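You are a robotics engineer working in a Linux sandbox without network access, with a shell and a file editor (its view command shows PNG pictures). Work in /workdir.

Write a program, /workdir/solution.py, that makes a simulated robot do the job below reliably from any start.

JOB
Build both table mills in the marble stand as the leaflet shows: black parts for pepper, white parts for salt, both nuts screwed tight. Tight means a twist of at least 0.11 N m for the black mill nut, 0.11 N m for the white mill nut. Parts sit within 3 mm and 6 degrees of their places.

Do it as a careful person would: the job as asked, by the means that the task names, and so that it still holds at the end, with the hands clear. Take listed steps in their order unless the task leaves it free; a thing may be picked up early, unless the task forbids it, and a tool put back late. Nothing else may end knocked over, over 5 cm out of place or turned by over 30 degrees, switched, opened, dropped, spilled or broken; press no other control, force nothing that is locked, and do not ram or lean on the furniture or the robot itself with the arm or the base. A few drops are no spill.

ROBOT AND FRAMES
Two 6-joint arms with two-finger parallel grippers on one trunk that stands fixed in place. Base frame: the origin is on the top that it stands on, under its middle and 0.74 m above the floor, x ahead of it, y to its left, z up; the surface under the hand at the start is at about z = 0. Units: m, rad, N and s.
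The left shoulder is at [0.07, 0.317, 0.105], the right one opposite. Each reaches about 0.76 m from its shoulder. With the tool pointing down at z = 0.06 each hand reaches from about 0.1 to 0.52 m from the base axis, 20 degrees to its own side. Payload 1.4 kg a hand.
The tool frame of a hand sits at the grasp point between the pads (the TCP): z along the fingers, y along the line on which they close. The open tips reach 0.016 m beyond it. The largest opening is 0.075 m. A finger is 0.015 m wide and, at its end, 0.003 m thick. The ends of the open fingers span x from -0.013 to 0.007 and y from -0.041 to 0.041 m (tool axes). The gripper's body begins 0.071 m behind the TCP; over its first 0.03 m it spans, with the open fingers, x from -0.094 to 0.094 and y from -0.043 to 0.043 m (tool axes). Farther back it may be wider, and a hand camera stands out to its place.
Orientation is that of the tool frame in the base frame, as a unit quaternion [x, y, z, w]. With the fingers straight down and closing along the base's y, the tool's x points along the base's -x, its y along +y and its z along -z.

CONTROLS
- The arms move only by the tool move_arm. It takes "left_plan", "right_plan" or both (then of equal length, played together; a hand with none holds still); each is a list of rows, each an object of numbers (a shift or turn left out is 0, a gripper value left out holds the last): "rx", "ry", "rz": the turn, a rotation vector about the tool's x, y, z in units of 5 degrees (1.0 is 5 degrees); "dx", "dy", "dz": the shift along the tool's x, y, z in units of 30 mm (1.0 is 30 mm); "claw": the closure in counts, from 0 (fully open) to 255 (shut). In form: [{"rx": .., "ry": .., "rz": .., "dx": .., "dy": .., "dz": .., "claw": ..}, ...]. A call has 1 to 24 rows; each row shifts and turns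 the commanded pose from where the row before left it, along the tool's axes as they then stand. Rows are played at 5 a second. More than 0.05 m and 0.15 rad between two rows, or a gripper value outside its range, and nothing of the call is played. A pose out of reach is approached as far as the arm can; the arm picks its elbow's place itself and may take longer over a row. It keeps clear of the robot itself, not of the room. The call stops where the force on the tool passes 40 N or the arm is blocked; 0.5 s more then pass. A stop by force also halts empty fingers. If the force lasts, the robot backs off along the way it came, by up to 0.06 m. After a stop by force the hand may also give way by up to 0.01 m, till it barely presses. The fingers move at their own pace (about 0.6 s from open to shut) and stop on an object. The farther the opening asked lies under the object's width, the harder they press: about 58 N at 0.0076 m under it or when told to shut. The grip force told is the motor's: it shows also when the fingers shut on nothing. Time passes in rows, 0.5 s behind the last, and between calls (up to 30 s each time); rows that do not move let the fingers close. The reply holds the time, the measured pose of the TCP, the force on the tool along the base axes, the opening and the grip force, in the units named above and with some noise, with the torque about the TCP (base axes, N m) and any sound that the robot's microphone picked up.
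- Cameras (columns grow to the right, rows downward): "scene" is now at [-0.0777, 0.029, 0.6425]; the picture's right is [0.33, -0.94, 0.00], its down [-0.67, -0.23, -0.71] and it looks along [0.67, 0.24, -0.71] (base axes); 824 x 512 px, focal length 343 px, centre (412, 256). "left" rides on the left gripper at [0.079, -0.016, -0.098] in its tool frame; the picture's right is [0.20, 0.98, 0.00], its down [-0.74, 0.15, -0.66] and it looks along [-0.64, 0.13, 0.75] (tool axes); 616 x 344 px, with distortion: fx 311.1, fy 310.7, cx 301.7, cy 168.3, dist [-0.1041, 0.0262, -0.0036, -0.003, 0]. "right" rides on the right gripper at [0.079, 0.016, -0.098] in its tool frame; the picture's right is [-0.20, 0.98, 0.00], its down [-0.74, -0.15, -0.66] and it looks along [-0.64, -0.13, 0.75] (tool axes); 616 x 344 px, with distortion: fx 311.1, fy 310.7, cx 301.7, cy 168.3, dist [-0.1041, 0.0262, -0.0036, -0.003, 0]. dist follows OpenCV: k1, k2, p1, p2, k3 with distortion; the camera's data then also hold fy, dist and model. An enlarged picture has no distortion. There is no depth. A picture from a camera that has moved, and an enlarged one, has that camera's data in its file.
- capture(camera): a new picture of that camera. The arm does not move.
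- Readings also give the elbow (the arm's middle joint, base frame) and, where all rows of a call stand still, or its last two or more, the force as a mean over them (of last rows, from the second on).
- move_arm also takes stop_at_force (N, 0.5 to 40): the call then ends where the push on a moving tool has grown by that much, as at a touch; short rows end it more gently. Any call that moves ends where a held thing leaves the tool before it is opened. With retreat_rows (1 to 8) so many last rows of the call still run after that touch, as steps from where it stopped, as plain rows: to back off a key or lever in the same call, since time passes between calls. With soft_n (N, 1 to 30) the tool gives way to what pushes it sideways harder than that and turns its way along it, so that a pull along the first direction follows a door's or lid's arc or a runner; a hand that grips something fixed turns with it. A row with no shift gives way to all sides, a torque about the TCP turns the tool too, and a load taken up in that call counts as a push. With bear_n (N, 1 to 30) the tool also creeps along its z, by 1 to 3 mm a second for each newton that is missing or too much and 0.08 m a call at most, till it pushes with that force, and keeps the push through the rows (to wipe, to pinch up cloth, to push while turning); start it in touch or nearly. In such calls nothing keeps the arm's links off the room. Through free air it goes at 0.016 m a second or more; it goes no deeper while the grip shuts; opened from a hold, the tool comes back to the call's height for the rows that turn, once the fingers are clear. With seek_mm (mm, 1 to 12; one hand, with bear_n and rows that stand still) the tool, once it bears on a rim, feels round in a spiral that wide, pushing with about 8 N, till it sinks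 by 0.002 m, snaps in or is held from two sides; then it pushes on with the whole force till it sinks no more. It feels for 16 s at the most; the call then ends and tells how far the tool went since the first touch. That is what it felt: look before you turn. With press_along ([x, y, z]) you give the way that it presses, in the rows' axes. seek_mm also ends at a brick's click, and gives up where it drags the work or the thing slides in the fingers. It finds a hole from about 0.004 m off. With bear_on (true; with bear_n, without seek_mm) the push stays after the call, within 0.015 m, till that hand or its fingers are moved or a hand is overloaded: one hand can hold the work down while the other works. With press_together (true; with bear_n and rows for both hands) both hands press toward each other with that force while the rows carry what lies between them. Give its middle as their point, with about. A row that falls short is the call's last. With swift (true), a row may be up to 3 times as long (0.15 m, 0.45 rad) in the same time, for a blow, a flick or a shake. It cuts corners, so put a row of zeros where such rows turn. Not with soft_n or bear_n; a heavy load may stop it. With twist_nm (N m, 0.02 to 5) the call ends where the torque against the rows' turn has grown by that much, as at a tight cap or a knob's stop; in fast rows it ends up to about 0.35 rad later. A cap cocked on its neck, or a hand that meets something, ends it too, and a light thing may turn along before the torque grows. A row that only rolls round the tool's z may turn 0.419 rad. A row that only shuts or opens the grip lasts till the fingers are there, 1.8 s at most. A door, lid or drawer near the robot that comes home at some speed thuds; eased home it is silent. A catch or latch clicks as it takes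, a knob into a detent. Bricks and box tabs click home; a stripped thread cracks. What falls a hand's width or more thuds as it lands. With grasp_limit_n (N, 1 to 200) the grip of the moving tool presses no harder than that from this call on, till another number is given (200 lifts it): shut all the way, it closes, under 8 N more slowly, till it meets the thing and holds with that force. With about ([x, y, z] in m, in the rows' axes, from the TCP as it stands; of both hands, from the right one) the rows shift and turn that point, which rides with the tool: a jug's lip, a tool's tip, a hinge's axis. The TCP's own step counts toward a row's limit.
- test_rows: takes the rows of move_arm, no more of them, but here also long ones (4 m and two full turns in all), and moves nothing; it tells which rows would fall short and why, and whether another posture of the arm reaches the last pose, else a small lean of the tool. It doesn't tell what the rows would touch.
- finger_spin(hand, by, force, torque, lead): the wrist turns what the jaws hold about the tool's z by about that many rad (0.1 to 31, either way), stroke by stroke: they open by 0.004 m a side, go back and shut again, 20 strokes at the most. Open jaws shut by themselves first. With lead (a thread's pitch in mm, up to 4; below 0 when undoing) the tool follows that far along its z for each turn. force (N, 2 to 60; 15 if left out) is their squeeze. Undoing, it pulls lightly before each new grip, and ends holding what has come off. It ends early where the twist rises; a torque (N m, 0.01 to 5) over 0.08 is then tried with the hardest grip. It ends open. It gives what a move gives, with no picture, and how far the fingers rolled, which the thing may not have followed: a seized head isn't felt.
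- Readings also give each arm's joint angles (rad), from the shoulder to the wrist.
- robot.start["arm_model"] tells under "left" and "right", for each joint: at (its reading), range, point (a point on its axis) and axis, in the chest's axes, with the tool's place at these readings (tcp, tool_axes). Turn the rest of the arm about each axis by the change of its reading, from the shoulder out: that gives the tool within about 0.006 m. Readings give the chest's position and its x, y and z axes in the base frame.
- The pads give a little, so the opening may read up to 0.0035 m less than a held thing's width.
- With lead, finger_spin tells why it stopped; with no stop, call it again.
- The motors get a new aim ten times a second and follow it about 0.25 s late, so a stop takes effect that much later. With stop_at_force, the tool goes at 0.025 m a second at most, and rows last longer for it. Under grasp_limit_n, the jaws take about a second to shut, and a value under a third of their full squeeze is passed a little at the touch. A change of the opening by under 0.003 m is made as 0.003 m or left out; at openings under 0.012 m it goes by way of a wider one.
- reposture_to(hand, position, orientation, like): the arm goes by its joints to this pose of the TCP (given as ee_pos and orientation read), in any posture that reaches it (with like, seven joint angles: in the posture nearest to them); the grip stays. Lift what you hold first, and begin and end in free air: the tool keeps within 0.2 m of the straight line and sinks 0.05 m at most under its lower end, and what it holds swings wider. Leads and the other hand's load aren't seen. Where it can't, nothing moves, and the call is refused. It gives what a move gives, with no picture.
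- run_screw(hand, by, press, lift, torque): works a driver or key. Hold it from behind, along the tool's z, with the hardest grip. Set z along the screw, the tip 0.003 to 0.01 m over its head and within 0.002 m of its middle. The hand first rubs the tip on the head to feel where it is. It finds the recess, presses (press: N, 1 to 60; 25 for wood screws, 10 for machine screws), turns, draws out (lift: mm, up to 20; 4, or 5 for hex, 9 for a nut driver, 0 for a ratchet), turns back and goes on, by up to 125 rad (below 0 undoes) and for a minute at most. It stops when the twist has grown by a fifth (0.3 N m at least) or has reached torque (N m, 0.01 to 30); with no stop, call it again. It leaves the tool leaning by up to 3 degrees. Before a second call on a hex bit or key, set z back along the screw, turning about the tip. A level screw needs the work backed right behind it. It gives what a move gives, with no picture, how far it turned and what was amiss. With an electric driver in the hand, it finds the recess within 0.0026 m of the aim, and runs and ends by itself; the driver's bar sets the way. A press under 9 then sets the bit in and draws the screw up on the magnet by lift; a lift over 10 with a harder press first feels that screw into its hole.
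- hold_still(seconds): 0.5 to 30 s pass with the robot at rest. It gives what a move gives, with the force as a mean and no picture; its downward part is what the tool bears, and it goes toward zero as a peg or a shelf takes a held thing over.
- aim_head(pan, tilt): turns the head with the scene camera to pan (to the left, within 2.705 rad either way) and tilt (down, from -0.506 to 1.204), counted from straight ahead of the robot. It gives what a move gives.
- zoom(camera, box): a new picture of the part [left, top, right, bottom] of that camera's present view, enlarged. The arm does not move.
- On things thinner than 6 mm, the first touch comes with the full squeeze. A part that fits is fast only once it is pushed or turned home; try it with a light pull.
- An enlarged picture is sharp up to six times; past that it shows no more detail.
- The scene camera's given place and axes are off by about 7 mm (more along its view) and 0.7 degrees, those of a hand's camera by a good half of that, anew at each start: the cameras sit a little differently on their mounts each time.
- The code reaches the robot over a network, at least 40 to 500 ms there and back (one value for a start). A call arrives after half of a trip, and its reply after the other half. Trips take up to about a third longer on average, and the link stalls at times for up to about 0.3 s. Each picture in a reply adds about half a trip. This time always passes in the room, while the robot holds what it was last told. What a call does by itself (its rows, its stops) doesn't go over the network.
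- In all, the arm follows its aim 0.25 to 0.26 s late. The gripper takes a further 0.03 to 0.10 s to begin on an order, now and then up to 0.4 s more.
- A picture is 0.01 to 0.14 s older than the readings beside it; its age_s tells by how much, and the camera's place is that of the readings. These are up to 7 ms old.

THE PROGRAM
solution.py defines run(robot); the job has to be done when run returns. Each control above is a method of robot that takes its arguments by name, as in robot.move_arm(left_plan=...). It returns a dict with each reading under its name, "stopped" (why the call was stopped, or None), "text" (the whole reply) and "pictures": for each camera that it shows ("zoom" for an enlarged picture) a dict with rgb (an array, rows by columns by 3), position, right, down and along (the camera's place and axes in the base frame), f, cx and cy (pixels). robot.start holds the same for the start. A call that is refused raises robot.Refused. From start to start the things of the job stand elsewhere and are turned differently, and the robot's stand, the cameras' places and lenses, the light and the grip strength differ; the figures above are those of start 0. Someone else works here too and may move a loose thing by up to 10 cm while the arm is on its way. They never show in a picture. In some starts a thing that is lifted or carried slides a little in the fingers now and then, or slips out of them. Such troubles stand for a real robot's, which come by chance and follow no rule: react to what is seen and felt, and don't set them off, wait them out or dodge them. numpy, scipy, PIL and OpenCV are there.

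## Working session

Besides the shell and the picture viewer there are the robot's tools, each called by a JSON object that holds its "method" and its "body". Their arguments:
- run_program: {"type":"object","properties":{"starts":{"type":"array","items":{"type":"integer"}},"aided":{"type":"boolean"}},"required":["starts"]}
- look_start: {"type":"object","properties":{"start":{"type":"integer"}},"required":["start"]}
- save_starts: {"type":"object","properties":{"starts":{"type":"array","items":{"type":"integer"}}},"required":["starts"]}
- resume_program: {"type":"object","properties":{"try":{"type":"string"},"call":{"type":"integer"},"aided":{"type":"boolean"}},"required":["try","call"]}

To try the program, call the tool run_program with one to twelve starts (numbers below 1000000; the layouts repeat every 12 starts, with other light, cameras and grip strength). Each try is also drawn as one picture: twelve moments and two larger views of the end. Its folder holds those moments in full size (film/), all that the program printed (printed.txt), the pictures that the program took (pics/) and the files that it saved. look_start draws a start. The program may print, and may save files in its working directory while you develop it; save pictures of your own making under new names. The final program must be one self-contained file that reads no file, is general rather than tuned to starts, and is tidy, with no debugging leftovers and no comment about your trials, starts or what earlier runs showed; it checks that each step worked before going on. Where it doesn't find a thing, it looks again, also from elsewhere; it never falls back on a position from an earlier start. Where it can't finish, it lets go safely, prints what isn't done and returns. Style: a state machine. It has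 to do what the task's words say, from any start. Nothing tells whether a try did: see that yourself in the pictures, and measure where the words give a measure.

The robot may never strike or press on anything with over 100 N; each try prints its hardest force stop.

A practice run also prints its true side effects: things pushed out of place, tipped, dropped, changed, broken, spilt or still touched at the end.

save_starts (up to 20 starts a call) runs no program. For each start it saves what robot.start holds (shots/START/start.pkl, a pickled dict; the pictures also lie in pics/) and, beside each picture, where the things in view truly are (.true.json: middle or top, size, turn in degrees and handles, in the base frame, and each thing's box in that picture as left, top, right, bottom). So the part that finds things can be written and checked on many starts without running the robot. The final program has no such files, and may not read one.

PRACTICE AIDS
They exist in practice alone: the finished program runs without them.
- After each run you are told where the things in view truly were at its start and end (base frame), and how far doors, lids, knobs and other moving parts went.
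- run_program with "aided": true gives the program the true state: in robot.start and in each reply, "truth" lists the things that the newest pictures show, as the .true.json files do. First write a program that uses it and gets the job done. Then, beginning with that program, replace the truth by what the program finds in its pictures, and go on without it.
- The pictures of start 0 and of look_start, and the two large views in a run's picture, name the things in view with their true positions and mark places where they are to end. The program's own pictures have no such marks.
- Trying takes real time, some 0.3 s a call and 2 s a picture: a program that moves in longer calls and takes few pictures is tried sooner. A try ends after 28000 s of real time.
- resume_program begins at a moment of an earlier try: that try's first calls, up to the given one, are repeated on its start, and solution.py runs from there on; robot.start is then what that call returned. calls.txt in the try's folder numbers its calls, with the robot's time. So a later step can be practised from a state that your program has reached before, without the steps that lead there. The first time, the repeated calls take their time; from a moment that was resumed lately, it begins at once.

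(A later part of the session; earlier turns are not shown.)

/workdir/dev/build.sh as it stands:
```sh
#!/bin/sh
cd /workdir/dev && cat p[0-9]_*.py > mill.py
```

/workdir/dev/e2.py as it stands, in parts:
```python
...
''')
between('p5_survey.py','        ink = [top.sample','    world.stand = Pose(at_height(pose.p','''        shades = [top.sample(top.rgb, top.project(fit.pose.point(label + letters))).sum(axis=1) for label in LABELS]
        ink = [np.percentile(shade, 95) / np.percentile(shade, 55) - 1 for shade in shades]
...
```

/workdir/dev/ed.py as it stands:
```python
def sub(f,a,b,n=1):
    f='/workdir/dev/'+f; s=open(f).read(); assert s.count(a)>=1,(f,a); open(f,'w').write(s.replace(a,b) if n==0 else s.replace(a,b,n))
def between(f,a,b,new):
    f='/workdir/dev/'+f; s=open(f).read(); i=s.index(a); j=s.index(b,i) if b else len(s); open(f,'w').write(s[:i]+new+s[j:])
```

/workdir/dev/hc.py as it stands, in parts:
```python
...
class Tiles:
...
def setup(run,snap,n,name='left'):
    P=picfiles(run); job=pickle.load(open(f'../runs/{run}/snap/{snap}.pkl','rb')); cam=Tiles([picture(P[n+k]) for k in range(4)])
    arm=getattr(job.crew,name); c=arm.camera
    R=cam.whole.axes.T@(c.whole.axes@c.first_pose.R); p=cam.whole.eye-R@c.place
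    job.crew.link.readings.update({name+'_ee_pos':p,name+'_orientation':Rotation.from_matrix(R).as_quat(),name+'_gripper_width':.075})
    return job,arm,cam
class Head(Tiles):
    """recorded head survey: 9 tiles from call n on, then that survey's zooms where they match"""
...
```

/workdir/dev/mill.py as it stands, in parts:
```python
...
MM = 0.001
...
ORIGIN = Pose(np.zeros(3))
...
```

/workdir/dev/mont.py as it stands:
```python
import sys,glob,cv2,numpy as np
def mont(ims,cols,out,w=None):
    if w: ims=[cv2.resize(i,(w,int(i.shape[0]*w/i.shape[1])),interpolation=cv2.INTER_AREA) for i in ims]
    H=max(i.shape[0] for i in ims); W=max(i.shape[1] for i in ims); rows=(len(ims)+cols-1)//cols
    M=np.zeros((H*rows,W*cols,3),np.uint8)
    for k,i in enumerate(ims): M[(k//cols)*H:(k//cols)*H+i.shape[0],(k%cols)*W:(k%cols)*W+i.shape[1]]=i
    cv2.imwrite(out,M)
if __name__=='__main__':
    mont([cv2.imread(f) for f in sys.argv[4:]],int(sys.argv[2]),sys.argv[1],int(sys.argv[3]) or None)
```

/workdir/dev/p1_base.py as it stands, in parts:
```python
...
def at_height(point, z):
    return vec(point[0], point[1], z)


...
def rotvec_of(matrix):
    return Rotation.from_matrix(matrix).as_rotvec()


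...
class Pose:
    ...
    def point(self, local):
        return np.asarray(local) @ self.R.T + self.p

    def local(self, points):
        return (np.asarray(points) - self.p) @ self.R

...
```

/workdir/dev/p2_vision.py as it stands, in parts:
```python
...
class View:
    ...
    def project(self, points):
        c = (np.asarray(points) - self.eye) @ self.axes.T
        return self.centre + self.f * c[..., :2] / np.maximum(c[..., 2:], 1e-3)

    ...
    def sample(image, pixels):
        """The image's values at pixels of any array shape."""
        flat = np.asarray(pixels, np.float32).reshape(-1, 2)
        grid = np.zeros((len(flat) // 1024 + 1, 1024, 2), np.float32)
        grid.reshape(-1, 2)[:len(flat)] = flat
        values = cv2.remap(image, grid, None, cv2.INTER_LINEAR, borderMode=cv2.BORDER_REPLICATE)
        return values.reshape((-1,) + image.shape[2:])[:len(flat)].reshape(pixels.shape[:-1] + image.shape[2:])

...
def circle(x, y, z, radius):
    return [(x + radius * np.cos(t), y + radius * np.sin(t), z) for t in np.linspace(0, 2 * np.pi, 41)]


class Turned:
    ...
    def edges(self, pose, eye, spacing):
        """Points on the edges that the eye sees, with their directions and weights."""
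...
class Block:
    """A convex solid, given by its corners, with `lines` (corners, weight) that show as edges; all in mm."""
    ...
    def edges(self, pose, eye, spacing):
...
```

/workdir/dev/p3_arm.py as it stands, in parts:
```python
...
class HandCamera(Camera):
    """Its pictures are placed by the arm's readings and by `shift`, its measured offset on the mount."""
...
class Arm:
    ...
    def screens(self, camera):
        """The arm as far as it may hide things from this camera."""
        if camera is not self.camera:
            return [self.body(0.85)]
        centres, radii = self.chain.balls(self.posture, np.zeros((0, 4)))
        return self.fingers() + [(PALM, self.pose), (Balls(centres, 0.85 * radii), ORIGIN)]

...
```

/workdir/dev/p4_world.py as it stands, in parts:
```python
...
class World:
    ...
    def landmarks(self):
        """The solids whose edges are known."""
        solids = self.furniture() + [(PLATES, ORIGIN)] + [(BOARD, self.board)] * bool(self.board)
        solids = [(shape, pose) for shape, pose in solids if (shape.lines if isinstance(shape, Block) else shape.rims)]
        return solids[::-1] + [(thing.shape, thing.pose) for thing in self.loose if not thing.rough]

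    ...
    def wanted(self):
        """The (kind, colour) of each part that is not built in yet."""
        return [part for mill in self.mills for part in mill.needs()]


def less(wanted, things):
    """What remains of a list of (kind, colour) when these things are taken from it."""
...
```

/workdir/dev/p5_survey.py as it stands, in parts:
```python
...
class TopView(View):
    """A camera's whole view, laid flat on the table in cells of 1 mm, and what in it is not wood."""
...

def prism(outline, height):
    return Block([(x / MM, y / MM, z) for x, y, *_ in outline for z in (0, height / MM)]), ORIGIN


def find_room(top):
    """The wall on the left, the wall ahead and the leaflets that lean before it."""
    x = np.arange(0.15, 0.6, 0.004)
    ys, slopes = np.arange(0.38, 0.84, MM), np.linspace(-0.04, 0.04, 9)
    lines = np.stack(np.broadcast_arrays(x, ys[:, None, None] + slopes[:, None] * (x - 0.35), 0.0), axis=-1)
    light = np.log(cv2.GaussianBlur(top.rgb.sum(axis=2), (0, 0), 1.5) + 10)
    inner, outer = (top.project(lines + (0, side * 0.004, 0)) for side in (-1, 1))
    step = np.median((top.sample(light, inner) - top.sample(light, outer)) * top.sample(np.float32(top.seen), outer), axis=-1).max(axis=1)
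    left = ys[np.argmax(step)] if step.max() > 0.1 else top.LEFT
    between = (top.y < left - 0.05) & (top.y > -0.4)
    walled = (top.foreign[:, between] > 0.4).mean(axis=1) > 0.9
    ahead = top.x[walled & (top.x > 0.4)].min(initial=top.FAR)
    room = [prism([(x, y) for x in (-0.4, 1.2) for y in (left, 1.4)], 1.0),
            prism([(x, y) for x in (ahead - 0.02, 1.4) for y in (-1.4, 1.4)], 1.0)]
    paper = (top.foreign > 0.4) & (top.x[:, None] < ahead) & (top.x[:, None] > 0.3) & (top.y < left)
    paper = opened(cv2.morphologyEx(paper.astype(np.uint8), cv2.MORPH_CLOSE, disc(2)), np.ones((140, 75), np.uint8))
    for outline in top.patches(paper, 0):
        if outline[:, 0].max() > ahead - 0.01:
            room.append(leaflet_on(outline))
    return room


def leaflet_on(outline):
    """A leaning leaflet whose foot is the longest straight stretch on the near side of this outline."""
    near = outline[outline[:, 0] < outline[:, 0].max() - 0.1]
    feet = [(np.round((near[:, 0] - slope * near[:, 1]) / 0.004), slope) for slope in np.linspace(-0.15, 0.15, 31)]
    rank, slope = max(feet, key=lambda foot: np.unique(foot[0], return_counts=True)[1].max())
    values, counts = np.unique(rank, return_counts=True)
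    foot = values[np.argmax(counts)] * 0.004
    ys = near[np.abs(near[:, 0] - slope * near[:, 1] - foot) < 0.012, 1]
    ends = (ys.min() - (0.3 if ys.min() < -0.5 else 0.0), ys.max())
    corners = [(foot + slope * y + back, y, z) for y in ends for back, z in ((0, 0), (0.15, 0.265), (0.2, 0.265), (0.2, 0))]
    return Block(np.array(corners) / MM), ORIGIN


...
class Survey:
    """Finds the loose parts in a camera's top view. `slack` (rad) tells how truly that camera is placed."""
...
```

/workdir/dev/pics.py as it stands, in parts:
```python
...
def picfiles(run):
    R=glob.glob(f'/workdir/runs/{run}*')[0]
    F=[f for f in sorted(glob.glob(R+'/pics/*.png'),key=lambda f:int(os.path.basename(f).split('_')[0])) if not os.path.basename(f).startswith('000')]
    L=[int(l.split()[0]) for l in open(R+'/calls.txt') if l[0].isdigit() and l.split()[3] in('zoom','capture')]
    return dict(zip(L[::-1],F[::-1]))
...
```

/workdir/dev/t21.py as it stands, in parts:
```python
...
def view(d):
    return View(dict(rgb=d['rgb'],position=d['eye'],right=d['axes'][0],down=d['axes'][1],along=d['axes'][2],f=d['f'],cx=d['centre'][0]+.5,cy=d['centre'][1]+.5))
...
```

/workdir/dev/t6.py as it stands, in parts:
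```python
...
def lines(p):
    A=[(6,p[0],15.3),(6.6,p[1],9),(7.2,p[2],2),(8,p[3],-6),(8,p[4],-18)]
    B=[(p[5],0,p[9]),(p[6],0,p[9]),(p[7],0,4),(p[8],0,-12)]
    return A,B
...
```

```bash
cd /workdir/dev; cat p9_job.py dbg.py; cat stub.py; cat ed.py
```

```text
# ---------------------------------------------------------------------------------- the job

class Job:
    """The state machine: each state is a method that does its work and returns the next state."""

    MOST_TROUBLES = 10      # on one step

    def __init__(self, robot):
        self.crew = Crew(robot)
        self.world = self.crew.world
        self.scout, self.picker, self.fitter = Scout(self.crew), Picker(self.crew), Fitter(self.crew)
        self.mill = self.arm = self.thing = self.grasp = self.gauge = None      # what is being worked on, and with what
        self.troubles = 0

    def run(self):
        state = self.wake
        while state and self.troubles <= self.MOST_TROUBLES:
            try:
                state = state()
            except Trouble as trouble:
                print(f"{state.__name__}: {trouble}")
                self.troubles += 1
                state = self.recover
        if state:
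            self.give_up()

    def wake(self):
        self.crew.wake()
        return self.survey

    def survey(self):
        for arm in self.crew.arms:
            if not arm.load:
                self.crew.park(arm)
        self.scout.survey()
        return self.deliver if self.arm and self.arm.load else self.choose

    def choose(self):
        """Takes the leaflet's steps in their order, each for both mills."""
        for arm in self.crew.arms:
            self.crew.park(arm)
        if not self.scout.unchanged():
            return self.survey
        mills = sorted(self.world.mills, key=lambda mill: -mill.well[1])
        for self.mill in mills:
            if not self.mill.checked:
                return self.check
            if not self.mill.needs() and not self.mill.tight:
                return self.screw
        if not self.world.wanted():
            return self.inspect
        most = max(len(mill.needs()) for mill in mills)
        for self.mill in (mill for mill in mills if len(mill.needs()) == most):
            things = [thing for thing in self.world.loose if (thing.kind, thing.colour) == self.mill.needs()[0]]
            if things:
                self.arm, self.thing, self.grasp = self.picker.choose(things, self.mill)
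                return self.pick
        return self.search

    def search(self):
        while not any(str(thing) == "{1} {0}".format(*self.mill.needs()[0]) for thing in self.world.loose):
            if not self.scout.search():
                self.scout.mistaken.clear()
                self.troubles += 3
                raise Trouble("a {1} {0} is nowhere to be seen".format(*self.mill.needs()[0]))
        return self.choose

    def pick(self):
        self.scout.lost_at = self.thing.middle
        try:
            if self.grasp is None:
                self.troubles += 1
                self.picker.shove(self.thing)
                return self.survey
            if self.picker.pick(self.arm, self.thing, self.grasp):
                return self.deliver
        except Gone:
            self.world.loose.remove(self.thing)
            self.scout.mistaken.append(self.thing)
            raise
        self.troubles += 1
        return self.choose

    def deliver(self):
        """Fits the part in; or, if this hand cannot do so as it holds it, stands it up for the left hand."""
        arm, thing = self.arm, self.arm.load
        berth = self.fitter.berth(self.mill, thing.kind, arm.grip) if arm is self.crew.left and thing.tries < 2 else None
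        if berth is None:
            self.picker.put_down(arm)
            return self.survey
        thing.tries += 1
        self.gauge = self.fitter.approach(self.mill, thing.kind, berth)
        return self.fit_in

    def fit_in(self):
        self.fitter.fit_in(self.gauge)
        return self.check

    def check(self):
        """Looks whether the part that went into the mill last sits right."""
        mill, kind = self.mill, self.mill.parts[-1]
        self.gauge = self.gauge or self.fitter.approach(mill, kind, self.fitter.hover(mill, kind, HOLDS[kind]))
        try:
            if not self.fitter.seated(self.gauge):
                return self.regrip
        except Gone:
            mill.remove()
            raise
        print(f"the {kind} of the {mill} is in place")
        mill.checked, self.gauge, self.troubles = True, None, 0
        self.crew.park(self.crew.right)
        return self.screw if kind == "nut" else self.choose

    def regrip(self):
        """Takes hold of a part that sits wrongly on its mill, to fit it in again."""
        gauge, self.arm = self.gauge, self.crew.left
        print(f"the {gauge.kind} of the {self.mill} does not sit right")
        self.troubles += 2
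        self.thing = Thing(gauge.kind, self.mill.colour, gauge.frame * gauge.place)
        pose = self.thing.pose
        grip = tips_at(pose.on_axis(HOLDS[gauge.kind]), self.arm.pose.R).inverse() * pose
        self.picker.close_in(self.arm, self.thing, pose, grip, [(gauge.base, gauge.frame)])
        self.mill.remove()
        self.fitter.lift(gauge, 0.007)
        return self.fit_in

    def screw(self):
        self.fitter.screw(self.mill)
        print(f"the nut of the {self.mill} is tight")
        self.troubles = 0
        return self.choose

    def inspect(self):
        for mill in self.world.mills:
            view = self.crew.head.look(mill.well + mill.shape.corners, 0.02)
            fit = Fit(view, mill.shape, Pose(mill.well), 0.005, 0.05, screens=[(STAND, self.world.stand)]).run()
            if fit.score < 0.4 or angle_between(fit.pose.axis, UP) > 0.1:
                print(f"not done: the {mill} does not seem to stand straight in its well")
        print("both mills are built")

    def free_hand(self, arm):
        """Draws a hand out of where it was working; a part that it lost over a mill may have fallen into place."""
        tips = arm.pose.point(TIPS)
        over = next((mill for mill in self.world.mills if mill.well is not None and norm((tips - mill.well)[:2]) < 0.03), None)
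        if arm.load and not (arm.holding() and (arm.load.kind, arm.load.colour) in self.mill.needs()):
            if over is self.mill and (arm.load.kind, arm.load.colour) in over.needs():
                over.add(arm.load.kind)
            arm.let_go()
        if arm.load and over:
            rise = over.well[2] + HOVERS[arm.load.kind] - (arm.pose * arm.grip).p[2]
            arm.slide(arm.pose.shifted(UP * max(rise, 0.0)), step=0.006)
        elif not arm.load and (over or tips[2] < 0.1):
            arm.slide(arm.pose.shifted(-arm.pose.axis * 0.05), step=0.008)

    def recover(self):
        self.gauge = None
        for arm in self.crew.arms:
            self.free_hand(arm)
        return self.survey

    def give_up(self):
        for arm in self.crew.arms:
            for step in (self.free_hand, self.picker.put_down, self.crew.park):
                try:
                    if arm.load or step != self.picker.put_down:
                        step(arm)
                except Trouble as trouble:
                    print(trouble)
        for mill in self.world.mills:
            if not mill.tight:
                lacking = ", ".join(kind for kind, _ in mill.needs())
                print(f"not done: the {mill} lacks its {lacking}" if lacking else f"not done: the nut of the {mill} is not tight")


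def run(robot):
    Job(robot).run()
"""dev hooks: prints states, fits and truth; saves overlays."""
import time, pickle, numpy as np, cv2, mill, traceback, os
from mill import *
np.set_printoptions(precision=1,suppress=True,linewidth=190)
T={}; LINK=[None]; NC=[0]; PIC=[0]; OPT=dict(overlay=True,pkl=False,verbose=True)
NAME={'peppercorn jar':('jar','black'),'rock salt jar':('jar','white')}
def kc(o):
    n=o['name'].split()
    if o['name'] in NAME: return NAME[o['name']]
    if n[-1] in STEPS and 'thumb' not in n: return n[-1],'steel' if n[-1] in STEEL else n[0]
_call=Link.call
def call(self,control,**a):
    LINK[0]=self; NC[0]+=1
    if NC[0]>OPT.get('cap',1e9): raise RuntimeError('cap')
    r=_call(self,control,**a)
    if control in('zoom','capture'):
        T['last']=r.get('truth')
    elif any(w in r.get('text','') for w in('reach','meet','thud','crack','click')):
        print('   !',NC[0],[l for l in r['text'].split('\n') if any(w in l for w in('reach','meet','thud','crack','click'))])
    if control=='move_arm' and r.get('stopped') and OPT['verbose']:
        h='left' if 'left_plan' in a else 'right'
        print('      stop',NC[0],r['stopped'][11:].replace('(left hand)','')[:34],np.array(r[h+'_wrist_force']))
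    return r
Link.call=call
def now(): return f"[{NC[0]} t{LINK[0].readings.get('time',0):.0f} cpu{time.process_time():.0f}]" if LINK[0] else '[]'
def draw(view,fits,txt):
    if not OPT['overlay']: return
    im=(255*(view.rgb[:,:,::-1]/255.)**(1/1.4)).astype(np.uint8).copy()
    for k,f in enumerate(fits):
        if f is None: continue
        for u in view.project(f.edges(f.pose)[0]):
            x,y=int(round(u[0])),int(round(u[1]))
            if 0<=x<im.shape[1]-1 and 0<=y<im.shape[0]-1: im[y:y+2,x:x+2]=[(0,255,0),(255,0,255),(0,255,255)][k%3]
    cv2.putText(im,f'{NC[0]} {txt}',(4,14),0,.5,(255,255,0)); os.makedirs('ov',exist_ok=True); cv2.imwrite(f'ov/{NC[0]:04d}_{PIC[0]}.jpg',im,[cv2.IMWRITE_JPEG_QUALITY,88]); PIC[0]+=1
    if OPT['pkl']: pickle.dump(dict(rgb=view.rgb.astype(np.uint8),eye=view.eye,axes=view.axes,f=view.f,centre=view.centre,truth=T.get('last'),poses=[f and (f.guess.p,f.guess.R,f.pose.p,f.pose.R) for f in fits],txt=txt),open(f'ov/{NC[0]:04d}_{PIC[0]-1}.pkl','wb'))
def wrap_method(cls,name):
    def deco(f):
        old=getattr(cls,name)
        def new(self,*a,**k): return f(old,self,*a,**k)
        new.__name__=name; setattr(cls,name,new)
    return deco
for st in 'wake survey choose search pick deliver fit_in check regrip screw inspect recover give_up'.split():
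    @wrap_method(Job,st)
    def _(old,self,st=st):
        if st not in('choose','fit_in','check'): print(now(),st.upper(),*( [self.arm.name,self.thing,self.thing.middle*1000,'lying' if self.thing.lying else '', 'lean',self.grasp and round(np.arcsin(-self.grasp.R[2,0]),2)] if st=='pick' else []))
        r=old(self)
        if st in('survey','search'):
            w=self.world
            print('    stand',w.stand.p[:2]*1000,np.degrees(bearing(w.stand.R[:,0])).round(),'lack',less(w.wanted(),w.loose),'clutter',len(w.clutter),' '.join(f"{t.kind[:2]}{t.colour[0]}{t.score:.2f}{'' if t.upright else 'L' if t.lying else 'U'}" for t in w.loose))
        return r
def true_rel(g):
    L=T.get('last')
    if not L: return None
    jars=[o for o in L if kc(o)==('jar',g.mill.colour)]
    parts=[o for o in L if kc(o) and kc(o)[0]==g.kind]
    if g.kind=='jar':
        st=[o for o in L if o['name']=='marble mill stand']
        if not st or not jars: return None
        S=Pose(at_height(st[0]['centre'],0),rot(UP*np.radians(st[0]['yaw'])))
        W=min((S.point(w*vec(1,s,1)) for w in WELLS for s in(1,-1)),key=lambda w:norm(w-g.mill.well))
        return np.r_[(np.array(jars[0]['centre'])-W-UP*.074)*1000,jars[0]['tilt']]
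    if not jars or not parts: return None
    j=np.array(jars[0]['centre']); o=min(parts,key=lambda o:norm(np.array(o['centre'])-j-UP*.08))
    return np.r_[(np.array(o['centre'])-j+UP*(.074-g.part.height/2))*1000,o['tilt'],jars[0]['tilt']]
@wrap_method(Gauge,'find_mill')
def _(old,self,camera,expected):
    r=old(self,camera,expected)
    if r is None: print('      no mill in',camera.name,NC[0])
    return r
def log(self,camera,base,part):
    hand=self.__dict__.pop('hand',None)
    if base: draw(base.view,[base,part and (part if part.view is base.view else None)] if hand is None else [base,part,hand],f'{camera.name} {self.kind} {base.score:.2f} {part.score if part else 0:.2f}')
    self.txt=getattr(self,'txt','')
    if base and part:
        p=base.pose.inverse()*part.pose
        self.txt+=f' {camera.name[0]}{p.on_axis(self.part.height/2)*1000-UP*self.part.height*500}{base.score:.2f}/{part.score:.2f}'
        if hand: self.txt+=f' h{hand.score:.2f}{(base.pose.local(part.guess.on_axis(self.part.height/2))-UP*self.part.height/2)*1000}'
    elif base: self.txt+=f' {camera.name[0]} nopart'
    t=true_rel(self)
    if t is not None: self.tr=t
Gauge.log=log
@wrap_method(Gauge,'read')
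def _(old,self,resting=None):
    self.txt=''; self.tr=None; e=self.expected() if resting is None else None
    p=old(self,resting)
    if e: self.txt+=f' e{e.on_axis(self.part.height/2)*1000-UP*self.part.height*500}'
    if OPT['verbose']: print('     ',NC[0],'G',p.on_axis(self.part.height/2)*1000-UP*self.part.height*500,f'{np.degrees(angle_between(p.axis,UP)):.1f}','true',self.tr,self.txt)
    return p
@wrap_method(Picker,'recognise')
def _(old,self,arm,thing):
    try: return old(self,arm,thing)
    finally:
        F=sorted(self.fits,key=lambda e:-e[1].evidence)
        draw(F[0][1].view,[F[0][1]],f'recog {F[0][0]} {F[0][1].score:.2f}')
        print('    recog',NC[0],' '.join(f"{k}{f.pose.axis[2]:+.1f}:{f.score:.2f}/{f.evidence:.2f}" for k,f in F[:4]),'pale',round(F[0][1].paleness(),2),'off',(F[0][1].pose.on_axis(F[0][1].shape.height/2)-thing.middle)*1000)
@wrap_method(Picker,'look')
def _(old,self,arm,shape,guess,*a,**k):
    f=old(self,arm,shape,guess,*a,**k); draw(f.view,[f],f'look {f.score:.2f}')
    if OPT['verbose']: print('      look',NC[0],f'{f.score:.2f}',arm.pose.local(f.pose.p)*1000)
    return f
@wrap_method(Arm,'review_grip')
def _(old,self,*a):
    g=self.grip; f=old(self,*a)
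    if f: draw(f.view,[f],f'grip {f.score:.2f}')
    if OPT['verbose'] and (not a or not f or norm(g.p-self.grip.p)>.0015): print('      grip',NC[0],g.p*1000,'->',self.grip.p*1000,self.grip.axis,'w',self.opening,f and round(f.score,2))
    return f
def relyaw():
    L=T.get('last') or []; N=[o for o in L if kc(o) and kc(o)[0]=='nut' and o['centre'][2]>.1]
    return [(o['name'][0],(o['yaw']-j['yaw'])%360,j['yaw']) for o in N for j in L if kc(j)==('jar',kc(o)[1])]
Fitter.report=lambda self,h,firm,stopped: print('    stroke',NC[0],round(h*1000,2),round(firm),stopped,round(getattr(self,'turned',0),2),self.arm.reading('wrist_force'),self.arm.reading('wrist_torque').tolist(),relyaw())
@wrap_method(Scout,'search')
def _(old,self):
    n=len(self.blind); t=time.process_time(); r=old(self); print('    search',NC[0],r,n,'->',len(self.blind),[str(t) for t in self.world.loose[-2:]],round(time.process_time()-t,1)); return r
# ---- snapshots for resume
@wrap_method(Job,'choose')
def _(old,self):
    L=self.crew.link; r,L.robot=L.robot,None; rd=L.readings; L.readings={k:v for k,v in rd.items() if k not in('pictures','arm_model')}
    g,self.scout.last_glance=self.scout.last_glance,None
    os.makedirs('snap',exist_ok=True)
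    if OPT.get('snap') and 'wake' not in self.__dict__: pickle.dump(self,open(f'snap/{NC[0]}.pkl','wb'))
    L.robot=r; L.readings=rd; self.scout.last_glance=g
    return old(self)
def resume(robot,run,n,state='choose'):
    import glob
    job=pickle.load(open(glob.glob(f'/workdir/runs/{run}*/snap/{n}.pkl')[0],'rb')); job.crew.link.robot=robot; NC[0]=n; LINK[0]=job.crew.link
    job.scout.unchanged=lambda: (job.scout.__dict__.pop('unchanged'),setattr(job.scout,'last_glance',job.scout.glance()),True)[2]
    job.wake=getattr(job,state); Job.run(job)
@wrap_method(Aim,'note')
def _(old,self,spot,play,passed):
    old(self,spot,play,passed); print('      peck',NC[0],'ok' if passed else 'MISS',spot[:2]*1000,'play',round(play*1000,2),'next',self.best(play)[:2]*1000)
@wrap_method(Picker,'shove')
def _(old,self,thing):
    print('    shove',thing); return old(self,thing)
import sys; sys.path.insert(0,'/workdir/dev')
import mill, dbg
dbg.OPT.update(pkl=True,snap=True,cap=1700)
def run(robot):
    try: mill.run(robot)
    except RuntimeError as e: print(repr(e))
    finally: print(dbg.now(),'END')
def sub(f,a,b,n=1):
    f='/workdir/dev/'+f; s=open(f).read(); assert s.count(a)>=1,(f,a); open(f,'w').write(s.replace(a,b) if n==0 else s.replace(a,b,n))
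def between(f,a,b,new):
    f='/workdir/dev/'+f; s=open(f).read(); i=s.index(a); j=s.index(b,i) if b else len(s); open(f,'w').write(s[:i]+new+s[j:])
```

```bash
cd /workdir/dev; cat hc.py; echo ------; cat t19.py; echo ------; cat t24.py; echo -----; cat t26.py; echo ----; cat t27.py; cat sm.py; cat lay.py; ls ../runs
```

```text
"""offline hand-camera survey from recorded tiles"""
import sys,pickle,re,numpy as np,cv2,mill
from mill import *
from pics import picfiles
from rep import picture
np.set_printoptions(precision=1,suppress=True,linewidth=170)
class Tiles:
    def __init__(o,pics):
        o.P=pics; o.n=0; V=[View(p) for p in pics]; o.k=round(len(pics)**.5); k=o.k
        o.M=np.vstack([np.hstack([pics[i*k+j]['rgb'] for i in range(k)]) for j in range(k)])
        o.whole=View(dict(pics[0],rgb=pics[0]['rgb'],f=pics[0]['f']/k,cx=pics[0]['cx']/k,cy=pics[0]['cy']/k))
    def nominal(o,p): return p
    look=Camera.look
    def enlarge(o,pixel,times):
        o.n+=1; half=o.whole.size/(2*np.clip(times,1,6)); m=np.clip(pixel,half,o.whole.size-half); l,t=(m-half)*o.k; z=np.clip(times,1,6)/o.k; p=o.P[0]
        A=np.float32([[z,0,-l*z+(z-1)/2],[0,z,-t*z+(z-1)/2]])
        return View(dict(p,rgb=cv2.warpAffine(o.M,A,tuple(o.whole.size.astype(int)),flags=cv2.INTER_CUBIC),f=p['f']*z,cx=(p['cx']-l)*z,cy=(p['cy']-t)*z))
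def setup(run,snap,n,name='left'):
    P=picfiles(run); job=pickle.load(open(f'../runs/{run}/snap/{snap}.pkl','rb')); cam=Tiles([picture(P[n+k]) for k in range(4)])
    arm=getattr(job.crew,name); c=arm.camera
    R=cam.whole.axes.T@(c.whole.axes@c.first_pose.R); p=cam.whole.eye-R@c.place
    job.crew.link.readings.update({name+'_ee_pos':p,name+'_orientation':Rotation.from_matrix(R).as_quat(),name+'_gripper_width':.075})
    return job,arm,cam
class Head(Tiles):
    """recorded head survey: 9 tiles from call n on, then that survey's zooms where they match"""
    def __init__(o,run,n,error):
        P=picfiles(run); Tiles.__init__(o,[picture(P[n+k]) for k in range(9)]); o.error=error; o.Z=[]; k=n+9
        while k in P: o.Z.append(picture(P[k])); k+=1
    nominal=HeadCamera.nominal
    def enlarge(o,pixel,times):
        v=Tiles.enlarge(o,pixel,times)
        for z in o.Z:
            if abs(z['f']/v.f-1)<.1 and norm((View(z).centre-(v.size-1)/2)/z['f']-(v.centre-(v.size-1)/2)/v.f)*v.f<25: v=View(z)
        v.eye,v.axes=o.error.local(v.eye),v.axes@o.error.R; return v
------
from hc import *
from mont import mont
ims=[]
oj=Spot.judge
def j(self,kind,fit):
    th=oj(self,kind,fit)
    if norm((th.middle-t)[:2])<.045: 
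        LOG.append((th.score,f"{kind} {fit.score:.2f} sh{fit.share:.2f} fill{self.top.sample(self.top.foreign,self.top.project(fit.skin())).mean():.2f} ax{fit.pose.axis[2]:.1f}",fit))
    return th
Spot.judge=j
for n,t in((312,(.56,.514)),(334,(.56,.514)),(418,(.56,.514)),(469,(.56,.514)),(272,(.124,.354)),(368,(.124,.354)),(402,(.124,.354)),(508,(.124,.354))):
    job,arm,cam=setup('020_start2',191,n); w=job.world; top=TopView(cam,2); t=at_height(t,0); LOG=[]
    s=Survey(cam,top,w,arm.screens(arm.camera)+job.crew.right.screens(None),.06,lambda t:True); s.known=w.loose
    u=top.project(t); F=s.free()
    im2=np.dstack([top.foreign*255,top.foreign*255,~F*160]).astype(np.uint8)
    ims+= [cv2.getRectSubPix(im2,(240,240),tuple(map(float,u)))]
    r=s.run(less(w.wanted(),w.loose)); LOG.sort(key=lambda e:-e[0])
    print(n,[(str(x),round(x.score,2),x.middle*1000) for x in r],cam.n,[(round(a,2),b) for a,b,_ in LOG[:2]])
    if LOG:
        f=LOG[0][2]; im=f.view.rgb[...,::-1].astype(np.uint8).copy()
        for p in f.view.project(f.edges(f.pose)[0]): cv2.circle(im,tuple(int(round(v)) for v in p),0,(0,255,0))
        ims.append(cv2.getRectSubPix(im,(240,240),tuple(map(float,f.view.project(f.pose.on_axis(.008))))))
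mont(ims,6,'/tmp/a.png',None)
------
import pickle,numpy as np,mill
from mill import *
np.set_printoptions(precision=3,suppress=True,linewidth=170)
j=pickle.load(open('/workdir/runs/021_start2/snap/404.pkl','rb')); w=j.world
for s,p in w.room: c=p.point(s.corners); print(c.min(0),c.max(0), c[:4].tolist() if len(c)==8 and c[:,2].max()<.5 else '')
for s,p in w.clutter: c=p.point(s.corners); print(c.min(0),c.max(0))
arm=j.crew.left
for xy in((.56,.514),(.5737,.538)):
    t=Thing('spring','steel',Pose((*xy,0))); w.loose=[x for x in w.loose if x.kind!='spring']+[t]
    pl,_=j.picker.planner_for(arm,t,.028)
    rng=np.random.default_rng(0)
    yaw,lean,side=rng.uniform((-np.pi,-.7,-.4),(np.pi,.7,.4),(20000,3)).T
    R=pointing(yaw,lean)@rot(side[:,None]*vec(1,0,0)); p=t.pose.on_axis(.011)-R@TIPS
    ways=[p-R[...,2]*b for b in np.linspace(0,.08,5)]+[p+UP*.03]
    q,s,room=pl.judge(np.stack(ways,1),R[:,None])
    print(xy,(s>.04).sum(),(room>-.003).sum())
    for sel in (np.abs(side)<.05,np.abs(side)<.2,np.abs(side)<.5):
        i=np.nonzero(sel)[0]; i=i[np.argsort(-room[i])[:3]]
        print(np.c_[yaw,lean,side,s,room][i])
-----
import pickle,glob,sys,numpy as np,cv2,mill
from mill import *
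from mont import mont
def load(f,k=1):
    d=pickle.load(open(f,'rb')); rgb=d['rgb'].astype(np.float32)
    if k!=1: rgb=cv2.resize(cv2.GaussianBlur(rgb,(0,0),.3*k),None,fx=1/k,fy=1/k,interpolation=cv2.INTER_AREA)
    return View(dict(rgb=rgb,position=d['eye'],right=d['axes'][0],down=d['axes'][1],along=d['axes'][2],f=d['f']/k,cx=(d['centre'][0]+.5)/k,cy=(d['centre'][1]+.5)/k)),d
S=SHAPES['spring']
mode=sys.argv[1]; TR=3 if '3' in mode else 1
if 'c' in mode: S=Turned(S.section,S.walls,S.rims+[(6.15,z,.35) for z in (3,5.5,8,10.5,13)],reversible=True)
if 'n' in mode: S=Turned(S.section,S.walls,S.rims+[(6.15,z,-.4) for z in (-2,18)],reversible=True)
ims=[]; W=1.0
F=[glob.glob(f'/workdir/runs/021_start7/ov/{n:04d}_*.pkl')[0] for n in(562,567,573,613,618,623,667,672,212,242)]+[f for f in sorted(glob.glob('/workdir/runs/02[01]_start[248]/ov/*.pkl')) if pickle.load(open(f,'rb'))['txt'].startswith('recog spring')][:10]
for f in F:
    full,d=load(f); gp,gR,p,R=d['poses'][0]; mid=p+R[:,2]*.008
    scale=full.f/full.depth(mid)*MM
    view,_=load(f,scale/float(sys.argv[2]) if len(sys.argv)>2 else 1)
    fits=[]
    for ly in(0,1):
        for axis,h in stances('spring',ly):
            fits.append(Fit(view,S,Pose.along(mid-axis*.008,axis),lopsided(mid-view.eye,.005,.004),vec(.07,.07,.2)).run(TR))
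    g=full.rgb.mean(2); sharp=np.abs(cv2.GaussianBlur(g,(0,0),.9)-cv2.GaussianBlur(g,(0,0),2)); sharp=np.clip(sharp/np.percentile(sharp,60)-3,0,3)
    def cover(f):
        m=np.zeros(g.shape,np.uint8); cv2.fillConvexPoly(m,cv2.convexHull(np.round(full.project(f.pose.point(S.corners))).astype(np.int32)),1)
        return sharp[cv2.dilate(m,disc(3))>0].sum()
    top=max(map(cover,fits))
    for f in fits: f.score=f.evidence+W*(cover(f)/top-1)
    fits.sort(key=lambda f:-f.score); b=fits[0]
    alt=next((g for g in fits if abs(g.pose.axis@b.pose.axis)<.8),b)
    im=full.rgb[:,:,::-1].astype(np.uint8).copy()
    for u in full.project(SHAPES['spring'].edges(b.pose,full.eye,.0007)[0]): cv2.circle(im,tuple(np.round(u).astype(int)),1,(0,255,0),-1)
    c=np.round(full.project(mid)).astype(int); im=np.pad(im,((100,100),(100,100),(0,0)))[c[1]:c[1]+200,c[0]:c[0]+200].copy()
    cv2.putText(im,f'{b.score:.2f} alt {alt.score:.2f}',(2,14),0,.5,(255,255,0)); ims.append(im)
cv2.imwrite(f'/tmp/m_{mode}.png',np.vstack([np.hstack(ims[i:i+9]) for i in(0,9)]))
----
import pickle,glob,numpy as np,cv2
from mill import *
def load(f):
    d=pickle.load(open(f,'rb'))
    return View(dict(rgb=d['rgb'],position=d['eye'],right=d['axes'][0],down=d['axes'][1],along=d['axes'][2],f=d['f'],cx=d['centre'][0]+.5,cy=d['centre'][1]+.5)),d
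out=[]
for f in sorted(glob.glob('/workdir/runs/02[01]_*/ov/*.pkl')):
    full,d=load(f)
    if not d['txt'].startswith('recog spring'): continue
    gp,gR,p,R=d['poses'][0]
    g=full.rgb.mean(2); sharp=np.abs(cv2.GaussianBlur(g,(0,0),.9)-cv2.GaussianBlur(g,(0,0),2)); sharp=np.clip(sharp/np.percentile(sharp,60)-3,0,3)
    m=np.zeros(g.shape,np.uint8); cv2.fillConvexPoly(m,cv2.convexHull(np.round(full.project(Pose(p,R).point(SHAPES['spring'].corners))).astype(np.int32)),1)
    out.append(f"{f.split('/')[-3][1:]}:{f.split('/')[-1][:4]} {d['txt'][-4:]} {sharp[m>0].mean():.2f}")
print(' | '.join(out))
"""sm.py RUN : one line per insertion + troubles"""
import sys,glob,re
for f in sorted(glob.glob(f'/workdir/runs/{sys.argv[1]}*/printed.txt')):
    L=open(f).read().split('\n'); out=[]; pk=''; reads=0; st=[]; t=''; err=[]
    for l in L:
        s=l.strip()
        m=re.match(r'\[(\d+) t(\d+) cpu(\d+)\]',s)
        if m: t=m.group(1)
        if s.startswith('peck'): pk+='o' if ' ok ' in s else 'x'
        elif re.match(r'\d+ G',s):
            reads+=1; m=re.match(r'\d+ G \[(.*?)\].*?true \[(.*?)\]',s)
            if m:
                a,b=[[float(v) for v in g.split()] for g in m.groups()]; err.append(((a[0]-b[0])**2+(a[1]-b[1])**2)**.5)
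        elif s.startswith('stroke'): st.append(s.split())
        elif s.endswith('is in place'):
            e=sorted(err[-4:]); out.append(f"{s.split()[1][:2]}{s.split()[4][0]}:{pk}/{reads}"+(f"e{e[len(e)//2]:.1f}" if e else '')); pk='';reads=0; err=[]
        elif s.endswith('is tight'):
            out.append(f"tight({sum(x[3]=='0' for x in st)}+{','.join(x[5][1:] if x[5][0]=='0' else x[5][:3] for x in st if x[3]!='0')} h{st[-1][2]})"); st=[];reads=0;err=[]
        elif re.match(r'(\w+: |not done|Traceback|\w+Error|both mills|shove|the .* does not sit)',s): out.append(f'\n   @{t} {pk} {s[:90]}\n  '); pk=''
        elif s.startswith('!'): out.append('\n   '+s[:100]+'\n  ')
        elif s.startswith('search'): out.append('S'+s.split()[1])
        elif s.endswith('END'): out.append(s)
    print(f.split('/')[-2],' '.join(out).replace('\n   \n','\n'))
import json,glob,numpy as np
def layout(n):
    T={}
    for f in glob.glob(f'/workdir/shots/{n}/pics/*.true.json'):
        for o in json.load(open(f))['things']: T[o['name'],tuple(o['centre'])]=o
    return list(T.values())
if __name__=='__main__':
    ab={'marble mill stand':'ST','peppercorn jar':'Jb','rock salt jar':'Jw','mill spring':'sp','black grinding ring':'Rb','white grinding ring':'Rw','black grinding cone':'Cb','white grinding cone':'Cw','steel mill crown':'cr','black mill nut':'Nb','white mill nut':'Nw','mill parts board':'BD','leaflet':'LF','bar rest':'bar','black thumb nut':'tn'}
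    for n in range(12):
        L=sorted(layout(n),key=lambda o:ab.get(o['name'],'zz'))
        print(n,' '.join(f"{ab[o['name']]}({o['centre'][0]:.2f},{o['centre'][1]:.2f}{','+str(int(o['yaw'])) if ab[o['name']] in ('ST','BD','LF') else ''}{' z%.3f'%o['foot_top_z'][0] if abs(o['foot_top_z'][0])>.002 else ''}{' T%d'%o['tilt'] if o['tilt']>3 else ''})" for o in L if o['name'] in ab), {o['name'] for o in L if o['name'] not in ab}-{'red crossbar','funnel bridge'})
002_start0
003_start3
004_start3
005_start0
006_start0
007_start0
008_start0
009_start0
010_start0
011_start0
012_start0
013_start12
013_start13
013_start14
013_start15
013_start16
013_start17
013_start18
013_start19
013_start20
013_start21
013_start22
013_start23
014_start0
015_start0
016_start0
017_start1
017_start3
018_start0
018_start1
018_start3
018_start5
019_start1
019_start3
020_start2
020_start4
020_start6
020_start8
021_start11
021_start2
021_start7
021_start9
022_start9
023_start2
024_start2
```

```bash
cd /workdir/dev; python lay.py; cat pics.py; python pics.py 020_start2 4 400 308 309 310 311 312 313 314 315 2>&1 | tail -3
```

```text
0 Cb(0.28,0.47) Cw(0.42,0.44) Jb(0.52,-0.12) Jw(0.34,0.07) Nb(0.47,0.51) Nw(0.48,0.21) Rb(0.35,0.47) Rw(0.57,0.47) ST(0.37,0.29,-86) bar(0.40,-0.26) cr(0.45,0.10) cr(0.47,0.01) sp(0.14,0.46) tn(0.47,-0.43) set()
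1 Cb(0.23,0.19) Cw(0.29,0.24) Jb(0.24,0.07) Jw(0.15,0.18) Nb(0.33,0.58) Nw(0.45,0.17) Rb(0.22,0.58) Rw(0.41,0.47) ST(0.31,0.38,-88) bar(0.35,-0.20) cr(0.33,0.04) cr(0.33,0.14) sp(0.38,0.20) sp(0.14,0.48) tn(0.41,-0.38) set()
2 Cb(0.13,0.49) Cw(0.39,0.08) Jb(0.41,0.32) Jw(0.14,-0.03) Nw(0.41,0.23) Rb(0.28,0.62) Rw(0.35,0.58) ST(0.30,0.42,-92) bar(0.35,-0.20) cr(0.31,0.05) cr(0.34,0.24) sp(0.36,0.16) sp(0.56,0.51) tn(0.41,-0.38) set()
3 Cb(0.41,0.44) Jb(0.40,0.02) Jw(0.21,0.10) Nw(0.40,-0.08) Rb(0.42,0.11) Rw(0.14,0.43) ST(0.37,0.30,-89) bar(0.40,-0.26) cr(0.56,-0.09) cr(0.32,0.09) sp(0.45,0.37) sp(0.29,0.37) tn(0.47,-0.43) {'red press base'}
4 BD(0.24,0.23,-90) Cb(0.43,0.35) Jb(0.15,0.01) Jw(0.46,-0.21) Nb(0.31,0.42) Nw(0.49,0.40) Rb(0.47,0.26) Rw(0.16,0.24) ST(0.34,0.27,-91) bar(0.40,-0.35) cr(0.23,-0.20) cr(0.40,0.10) sp(0.33,0.04) sp(0.41,0.41) set()
5 Cb(0.57,0.39) Jb(0.39,0.03) Jw(0.06,0.13) Nb(0.40,0.28) Nw(0.36,-0.04) Rb(0.35,0.53) Rw(0.25,0.50) ST(0.29,0.27,-93) bar(0.35,-0.30) cr(0.15,-0.10) cr(0.15,0.04) sp(0.30,0.08) sp(0.25,0.13) tn(0.41,-0.48) set()
6 BD(0.26,0.18,-91) Cb(0.12,0.01) Cw(0.10,0.14) Jb(0.46,-0.12) Jw(0.28,-0.21) Nb(0.14,0.24) Nw(0.26,-0.01) Rb(0.44,-0.04) Rw(0.52,0.26) ST(0.40,0.28,92) bar(0.40,-0.46) cr(0.49,-0.29) cr(0.33,0.05) sp(0.24,0.10 z0.009) sp(0.48,0.18) set()
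7 Cb(0.24,0.37) Cw(0.30,-0.30) Jb(0.37,-0.31) Jw(0.32,-0.20) Nb(0.40,0.19) Nw(0.53,0.31) Rb(0.18,-0.01) Rw(0.44,0.26) ST(0.30,0.17,-86) bar(0.35,-0.46) cr(0.52,-0.35) cr(0.41,0.03) sp(0.15,-0.14) sp(0.43,0.10) set()
8 Cb(0.57,0.35) Cw(0.18,-0.19) Jb(0.46,-0.01) Jw(0.15,-0.01) Nb(0.39,0.08) Nw(0.33,-0.06) Rb(0.22,0.35) Rw(0.28,0.41) ST(0.41,0.26,-122) bar(0.40,-0.41) cr(0.46,-0.12) cr(0.24,-0.29) sp(0.27,0.06 T90) sp(0.18,0.26 z0.009) set()
9 BD(0.20,0.28,-90) Cw(0.22,0.12) Jb(0.36,0.03) Jw(0.22,0.05) LF(0.58,0.15,-89) Nb(0.29,0.12) Nw(0.12,0.21) ST(0.33,0.27,-87) bar(0.35,-0.30) cr(0.49,-0.12) cr(0.11,-0.09) sp(0.53,0.46) sp(0.39,0.13) tn(0.41,-0.48) set()
10 Cb(0.22,0.52) Cw(0.35,0.52) Jb(0.25,0.04) Jw(0.38,0.13) Nb(0.46,0.02) Nw(0.28,0.13) Rb(0.48,0.35) Rw(0.51,0.48) ST(0.38,0.30,-89) bar(0.40,-0.26) cr(0.48,-0.07) cr(0.37,0.03) sp(0.46,0.28) tn(0.47,-0.43) set()
11 Cb(0.21,0.57) Cw(0.43,0.51) Jb(0.43,0.15) Jw(0.36,0.06) Nb(0.13,0.20) Nw(0.43,0.03) Rb(0.32,0.16) Rw(0.15,0.39) ST(0.38,0.33,-99) bar(0.40,-0.26) cr(0.51,-0.10) cr(0.19,0.13) sp(0.51,0.51) sp(0.37,0.51) set()
"""pics.py RUN cols width calls... : raw pictures by call number"""
import sys,glob,cv2,os,json,numpy as np
from mont import mont
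def picfiles(run):
    R=glob.glob(f'/workdir/runs/{run}*')[0]
    F=[f for f in sorted(glob.glob(R+'/pics/*.png'),key=lambda f:int(os.path.basename(f).split('_')[0])) if not os.path.basename(f).startswith('000')]
    L=[int(l.split()[0]) for l in open(R+'/calls.txt') if l[0].isdigit() and l.split()[3] in('zoom','capture')]
    return dict(zip(L[::-1],F[::-1]))
if __name__=='__main__':
    P=picfiles(sys.argv[1]); ims=[]
    for a in sys.argv[4:]:
        lo,hi=(a.split('-')*2)[:2]
        for n in range(int(lo),int(hi)+1):
            if n in P:
                im=(255*(cv2.imread(P[n])/255.)**(1/1.3)).astype(np.uint8); cv2.putText(im,str(n),(4,18),0,.7,(255,255,0),2); ims.append(cv2.resize(im,(824,512)) if im.shape[1]==824 else cv2.copyMakeBorder(cv2.resize(im,(824,460)),0,52,0,0,0))
    mont(ims,int(sys.argv[2]),'/tmp/a.png',int(sys.argv[3]) or None)
```

```bash
cd /workdir/dev; cat > e1.py <<'EOF'
from ed import *
between('p5_survey.py','def prism(outline, height):','def find_room', '''def prism(outline, height, lines=()):
    return Block([(x / MM, y / MM, z) for x, y, *_ in outline for z in (0, height / MM)], lines), ORIGIN


''')
between('p5_survey.py','    step = np.median((top.sample(light, inner)','    between = (top.y','''    step = np.median((top.sample(light, inner) - top.sample(light, outer)) * top.sample(np.float32(top.seen), outer), axis=-1)
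    foot = lines[np.unravel_index(np.argmax(step), step.shape)]
    left, feet = (foot[:, 1].min(), [(foot[[0, -1]] / MM, 0.5)]) if step.max() > 0.1 else (top.LEFT, [])
''')
sub('p5_survey.py','for y in (left, 1.4)], 1.0),','for y in (left, 1.4)], 1.0, feet),')
sub('p5_survey.py','''    return Block(np.array(corners) / MM), ORIGIN''','''    return Block(np.array(corners) / MM, [(np.array(corners[::4]) / MM, 0.5)]), ORIGIN''')
EOF
python e1.py; sh build.sh; cat > t28.py <<'EOF'
"""bearings of the hand camera, offline"""
from hc import *
from mont import mont
import json,glob,time
from pics import picfiles
def rebuild_room(run,job):
    P=picfiles(run); n=[k for k in sorted(P) if 'zoom' in P[k]]
    first=next(k for k in n if all(k+i in P for i in range(9)))
    for k in range(first,first+3):
        try:
            h=Head(run,k,job.crew.head.error)
            if abs(h.P[0]['f']-h.P[8]['f'])<1 : break
        except Exception as e: pass
    job.world.room=find_room(TopView(h,3))
class HT(Tiles):
    error=ORIGIN
    take_bearings=HandCamera.take_bearings
    def nominal(o,p): return o.error.point(p)
    def enlarge(o,pixel,times):
        v=Tiles.enlarge(o,pixel,times); v.eye,v.axes=o.error.local(v.eye),v.axes@o.error.R; return v
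Head.nominal=lambda o,p:o.error.point(p)
import hc; 
ims=[]; room=None
run='020_start2'
for n,t in((312,(.56,.514)),(334,(.56,.514)),(418,(.56,.514)),(469,(.56,.514)),(272,(.124,.354)),(368,(.124,.354)),(402,(.124,.354)),(508,(.124,.354))):
    job,arm,cam=setup(run,191,n); cam.__class__=HT; w=job.world
    for th in w.loose: th.rough=False; th.shunned=[]
    if room is None: rebuild_room(run,job); room=w.room
    w.room=room
    t0=time.time(); screens=arm.screens(arm.camera)+job.crew.right.screens(None)
    ok=cam.take_bearings(w.landmarks(),screens); f=cam.fit
    im=(255*(f.view.rgb[...,::-1]/255)**(1/1.4)).astype(np.uint8).copy()
    for pose,c in((f.guess,(0,0,255)),(f.pose,(0,255,0))):
        for p in f.view.project(f.edges(pose)[0]): cv2.circle(im,tuple(int(round(v)) for v in p),0,c)
    ims.append(im); t1=time.time()-t0
    top=TopView(cam,2)
    s=Survey(cam,top,w,screens,.02 if ok else .06,lambda t:True); s.known=w.loose
    r=s.run(less(w.wanted(),w.loose))
    print(n,ok,round(f.score,2),round(f.share,2),round(t1,1),cam.error.point(at_height(t,0))*1000-at_height(t,0)*1000,np.degrees(rotvec_of(cam.error.R)),[(str(x),round(x.score,2),x.middle*1000) for x in r])
mont(ims,3,'/tmp/a.png',None)
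EOF
python t28.py
```

```text
312 True 0.84 0.48 6.2 [12.7 -4.3 17. ] [-0.4 -2.4 -0.4] [('steel spring', np.float64(0.7), array([560.5, 512.9,   8. ]))]
334 True 0.8 0.39 5.9 [ 6.3 20.1 12.4] [ 2.5 -1.4 -0.1] [('steel spring', np.float64(0.72), array([567.7, 513.7,   8. ]))]
418 True 0.77 0.19 6.0 [ 5.9  3.6 14.4] [ 0.4 -2.6 -0.4] [('steel spring', np.float64(0.82), array([553.3, 515.6,   8. ]))]
469 True 0.74 0.42 6.0 [-2.4 22.4  5.3] [ 3.1 -0.6 -0.1] [('steel spring', np.float64(0.76), array([567.6, 512.7,   8. ]))]
272 True 0.83 0.41 5.6 [ -4.4  -4.6 -13.2] [-1.5  2.8 -0.2] [('black nut', np.float64(0.76), array([125.5, 354.3,   8.5]))]
368 True 0.78 0.53 5.2 [ -3.1  -6.  -13. ] [-2.   1.5  0.2] []
402 True 0.79 0.31 5.8 [ -1.8  -7.5 -14.7] [-0.6 -1.  -0.1] [('black nut', np.float64(0.73), array([120.9, 359.8,   8.5])), ('steel spring', np.float64(0.58), array([474.2,  60. ,   6.3]))]
508 True 0.82 0.14 6.9 [-14.4  28.8  -9.8] [ 2.5 -2.6  0.3] [('black nut', np.float64(0.84), array([123.6, 351.7,   8.5]))]
```

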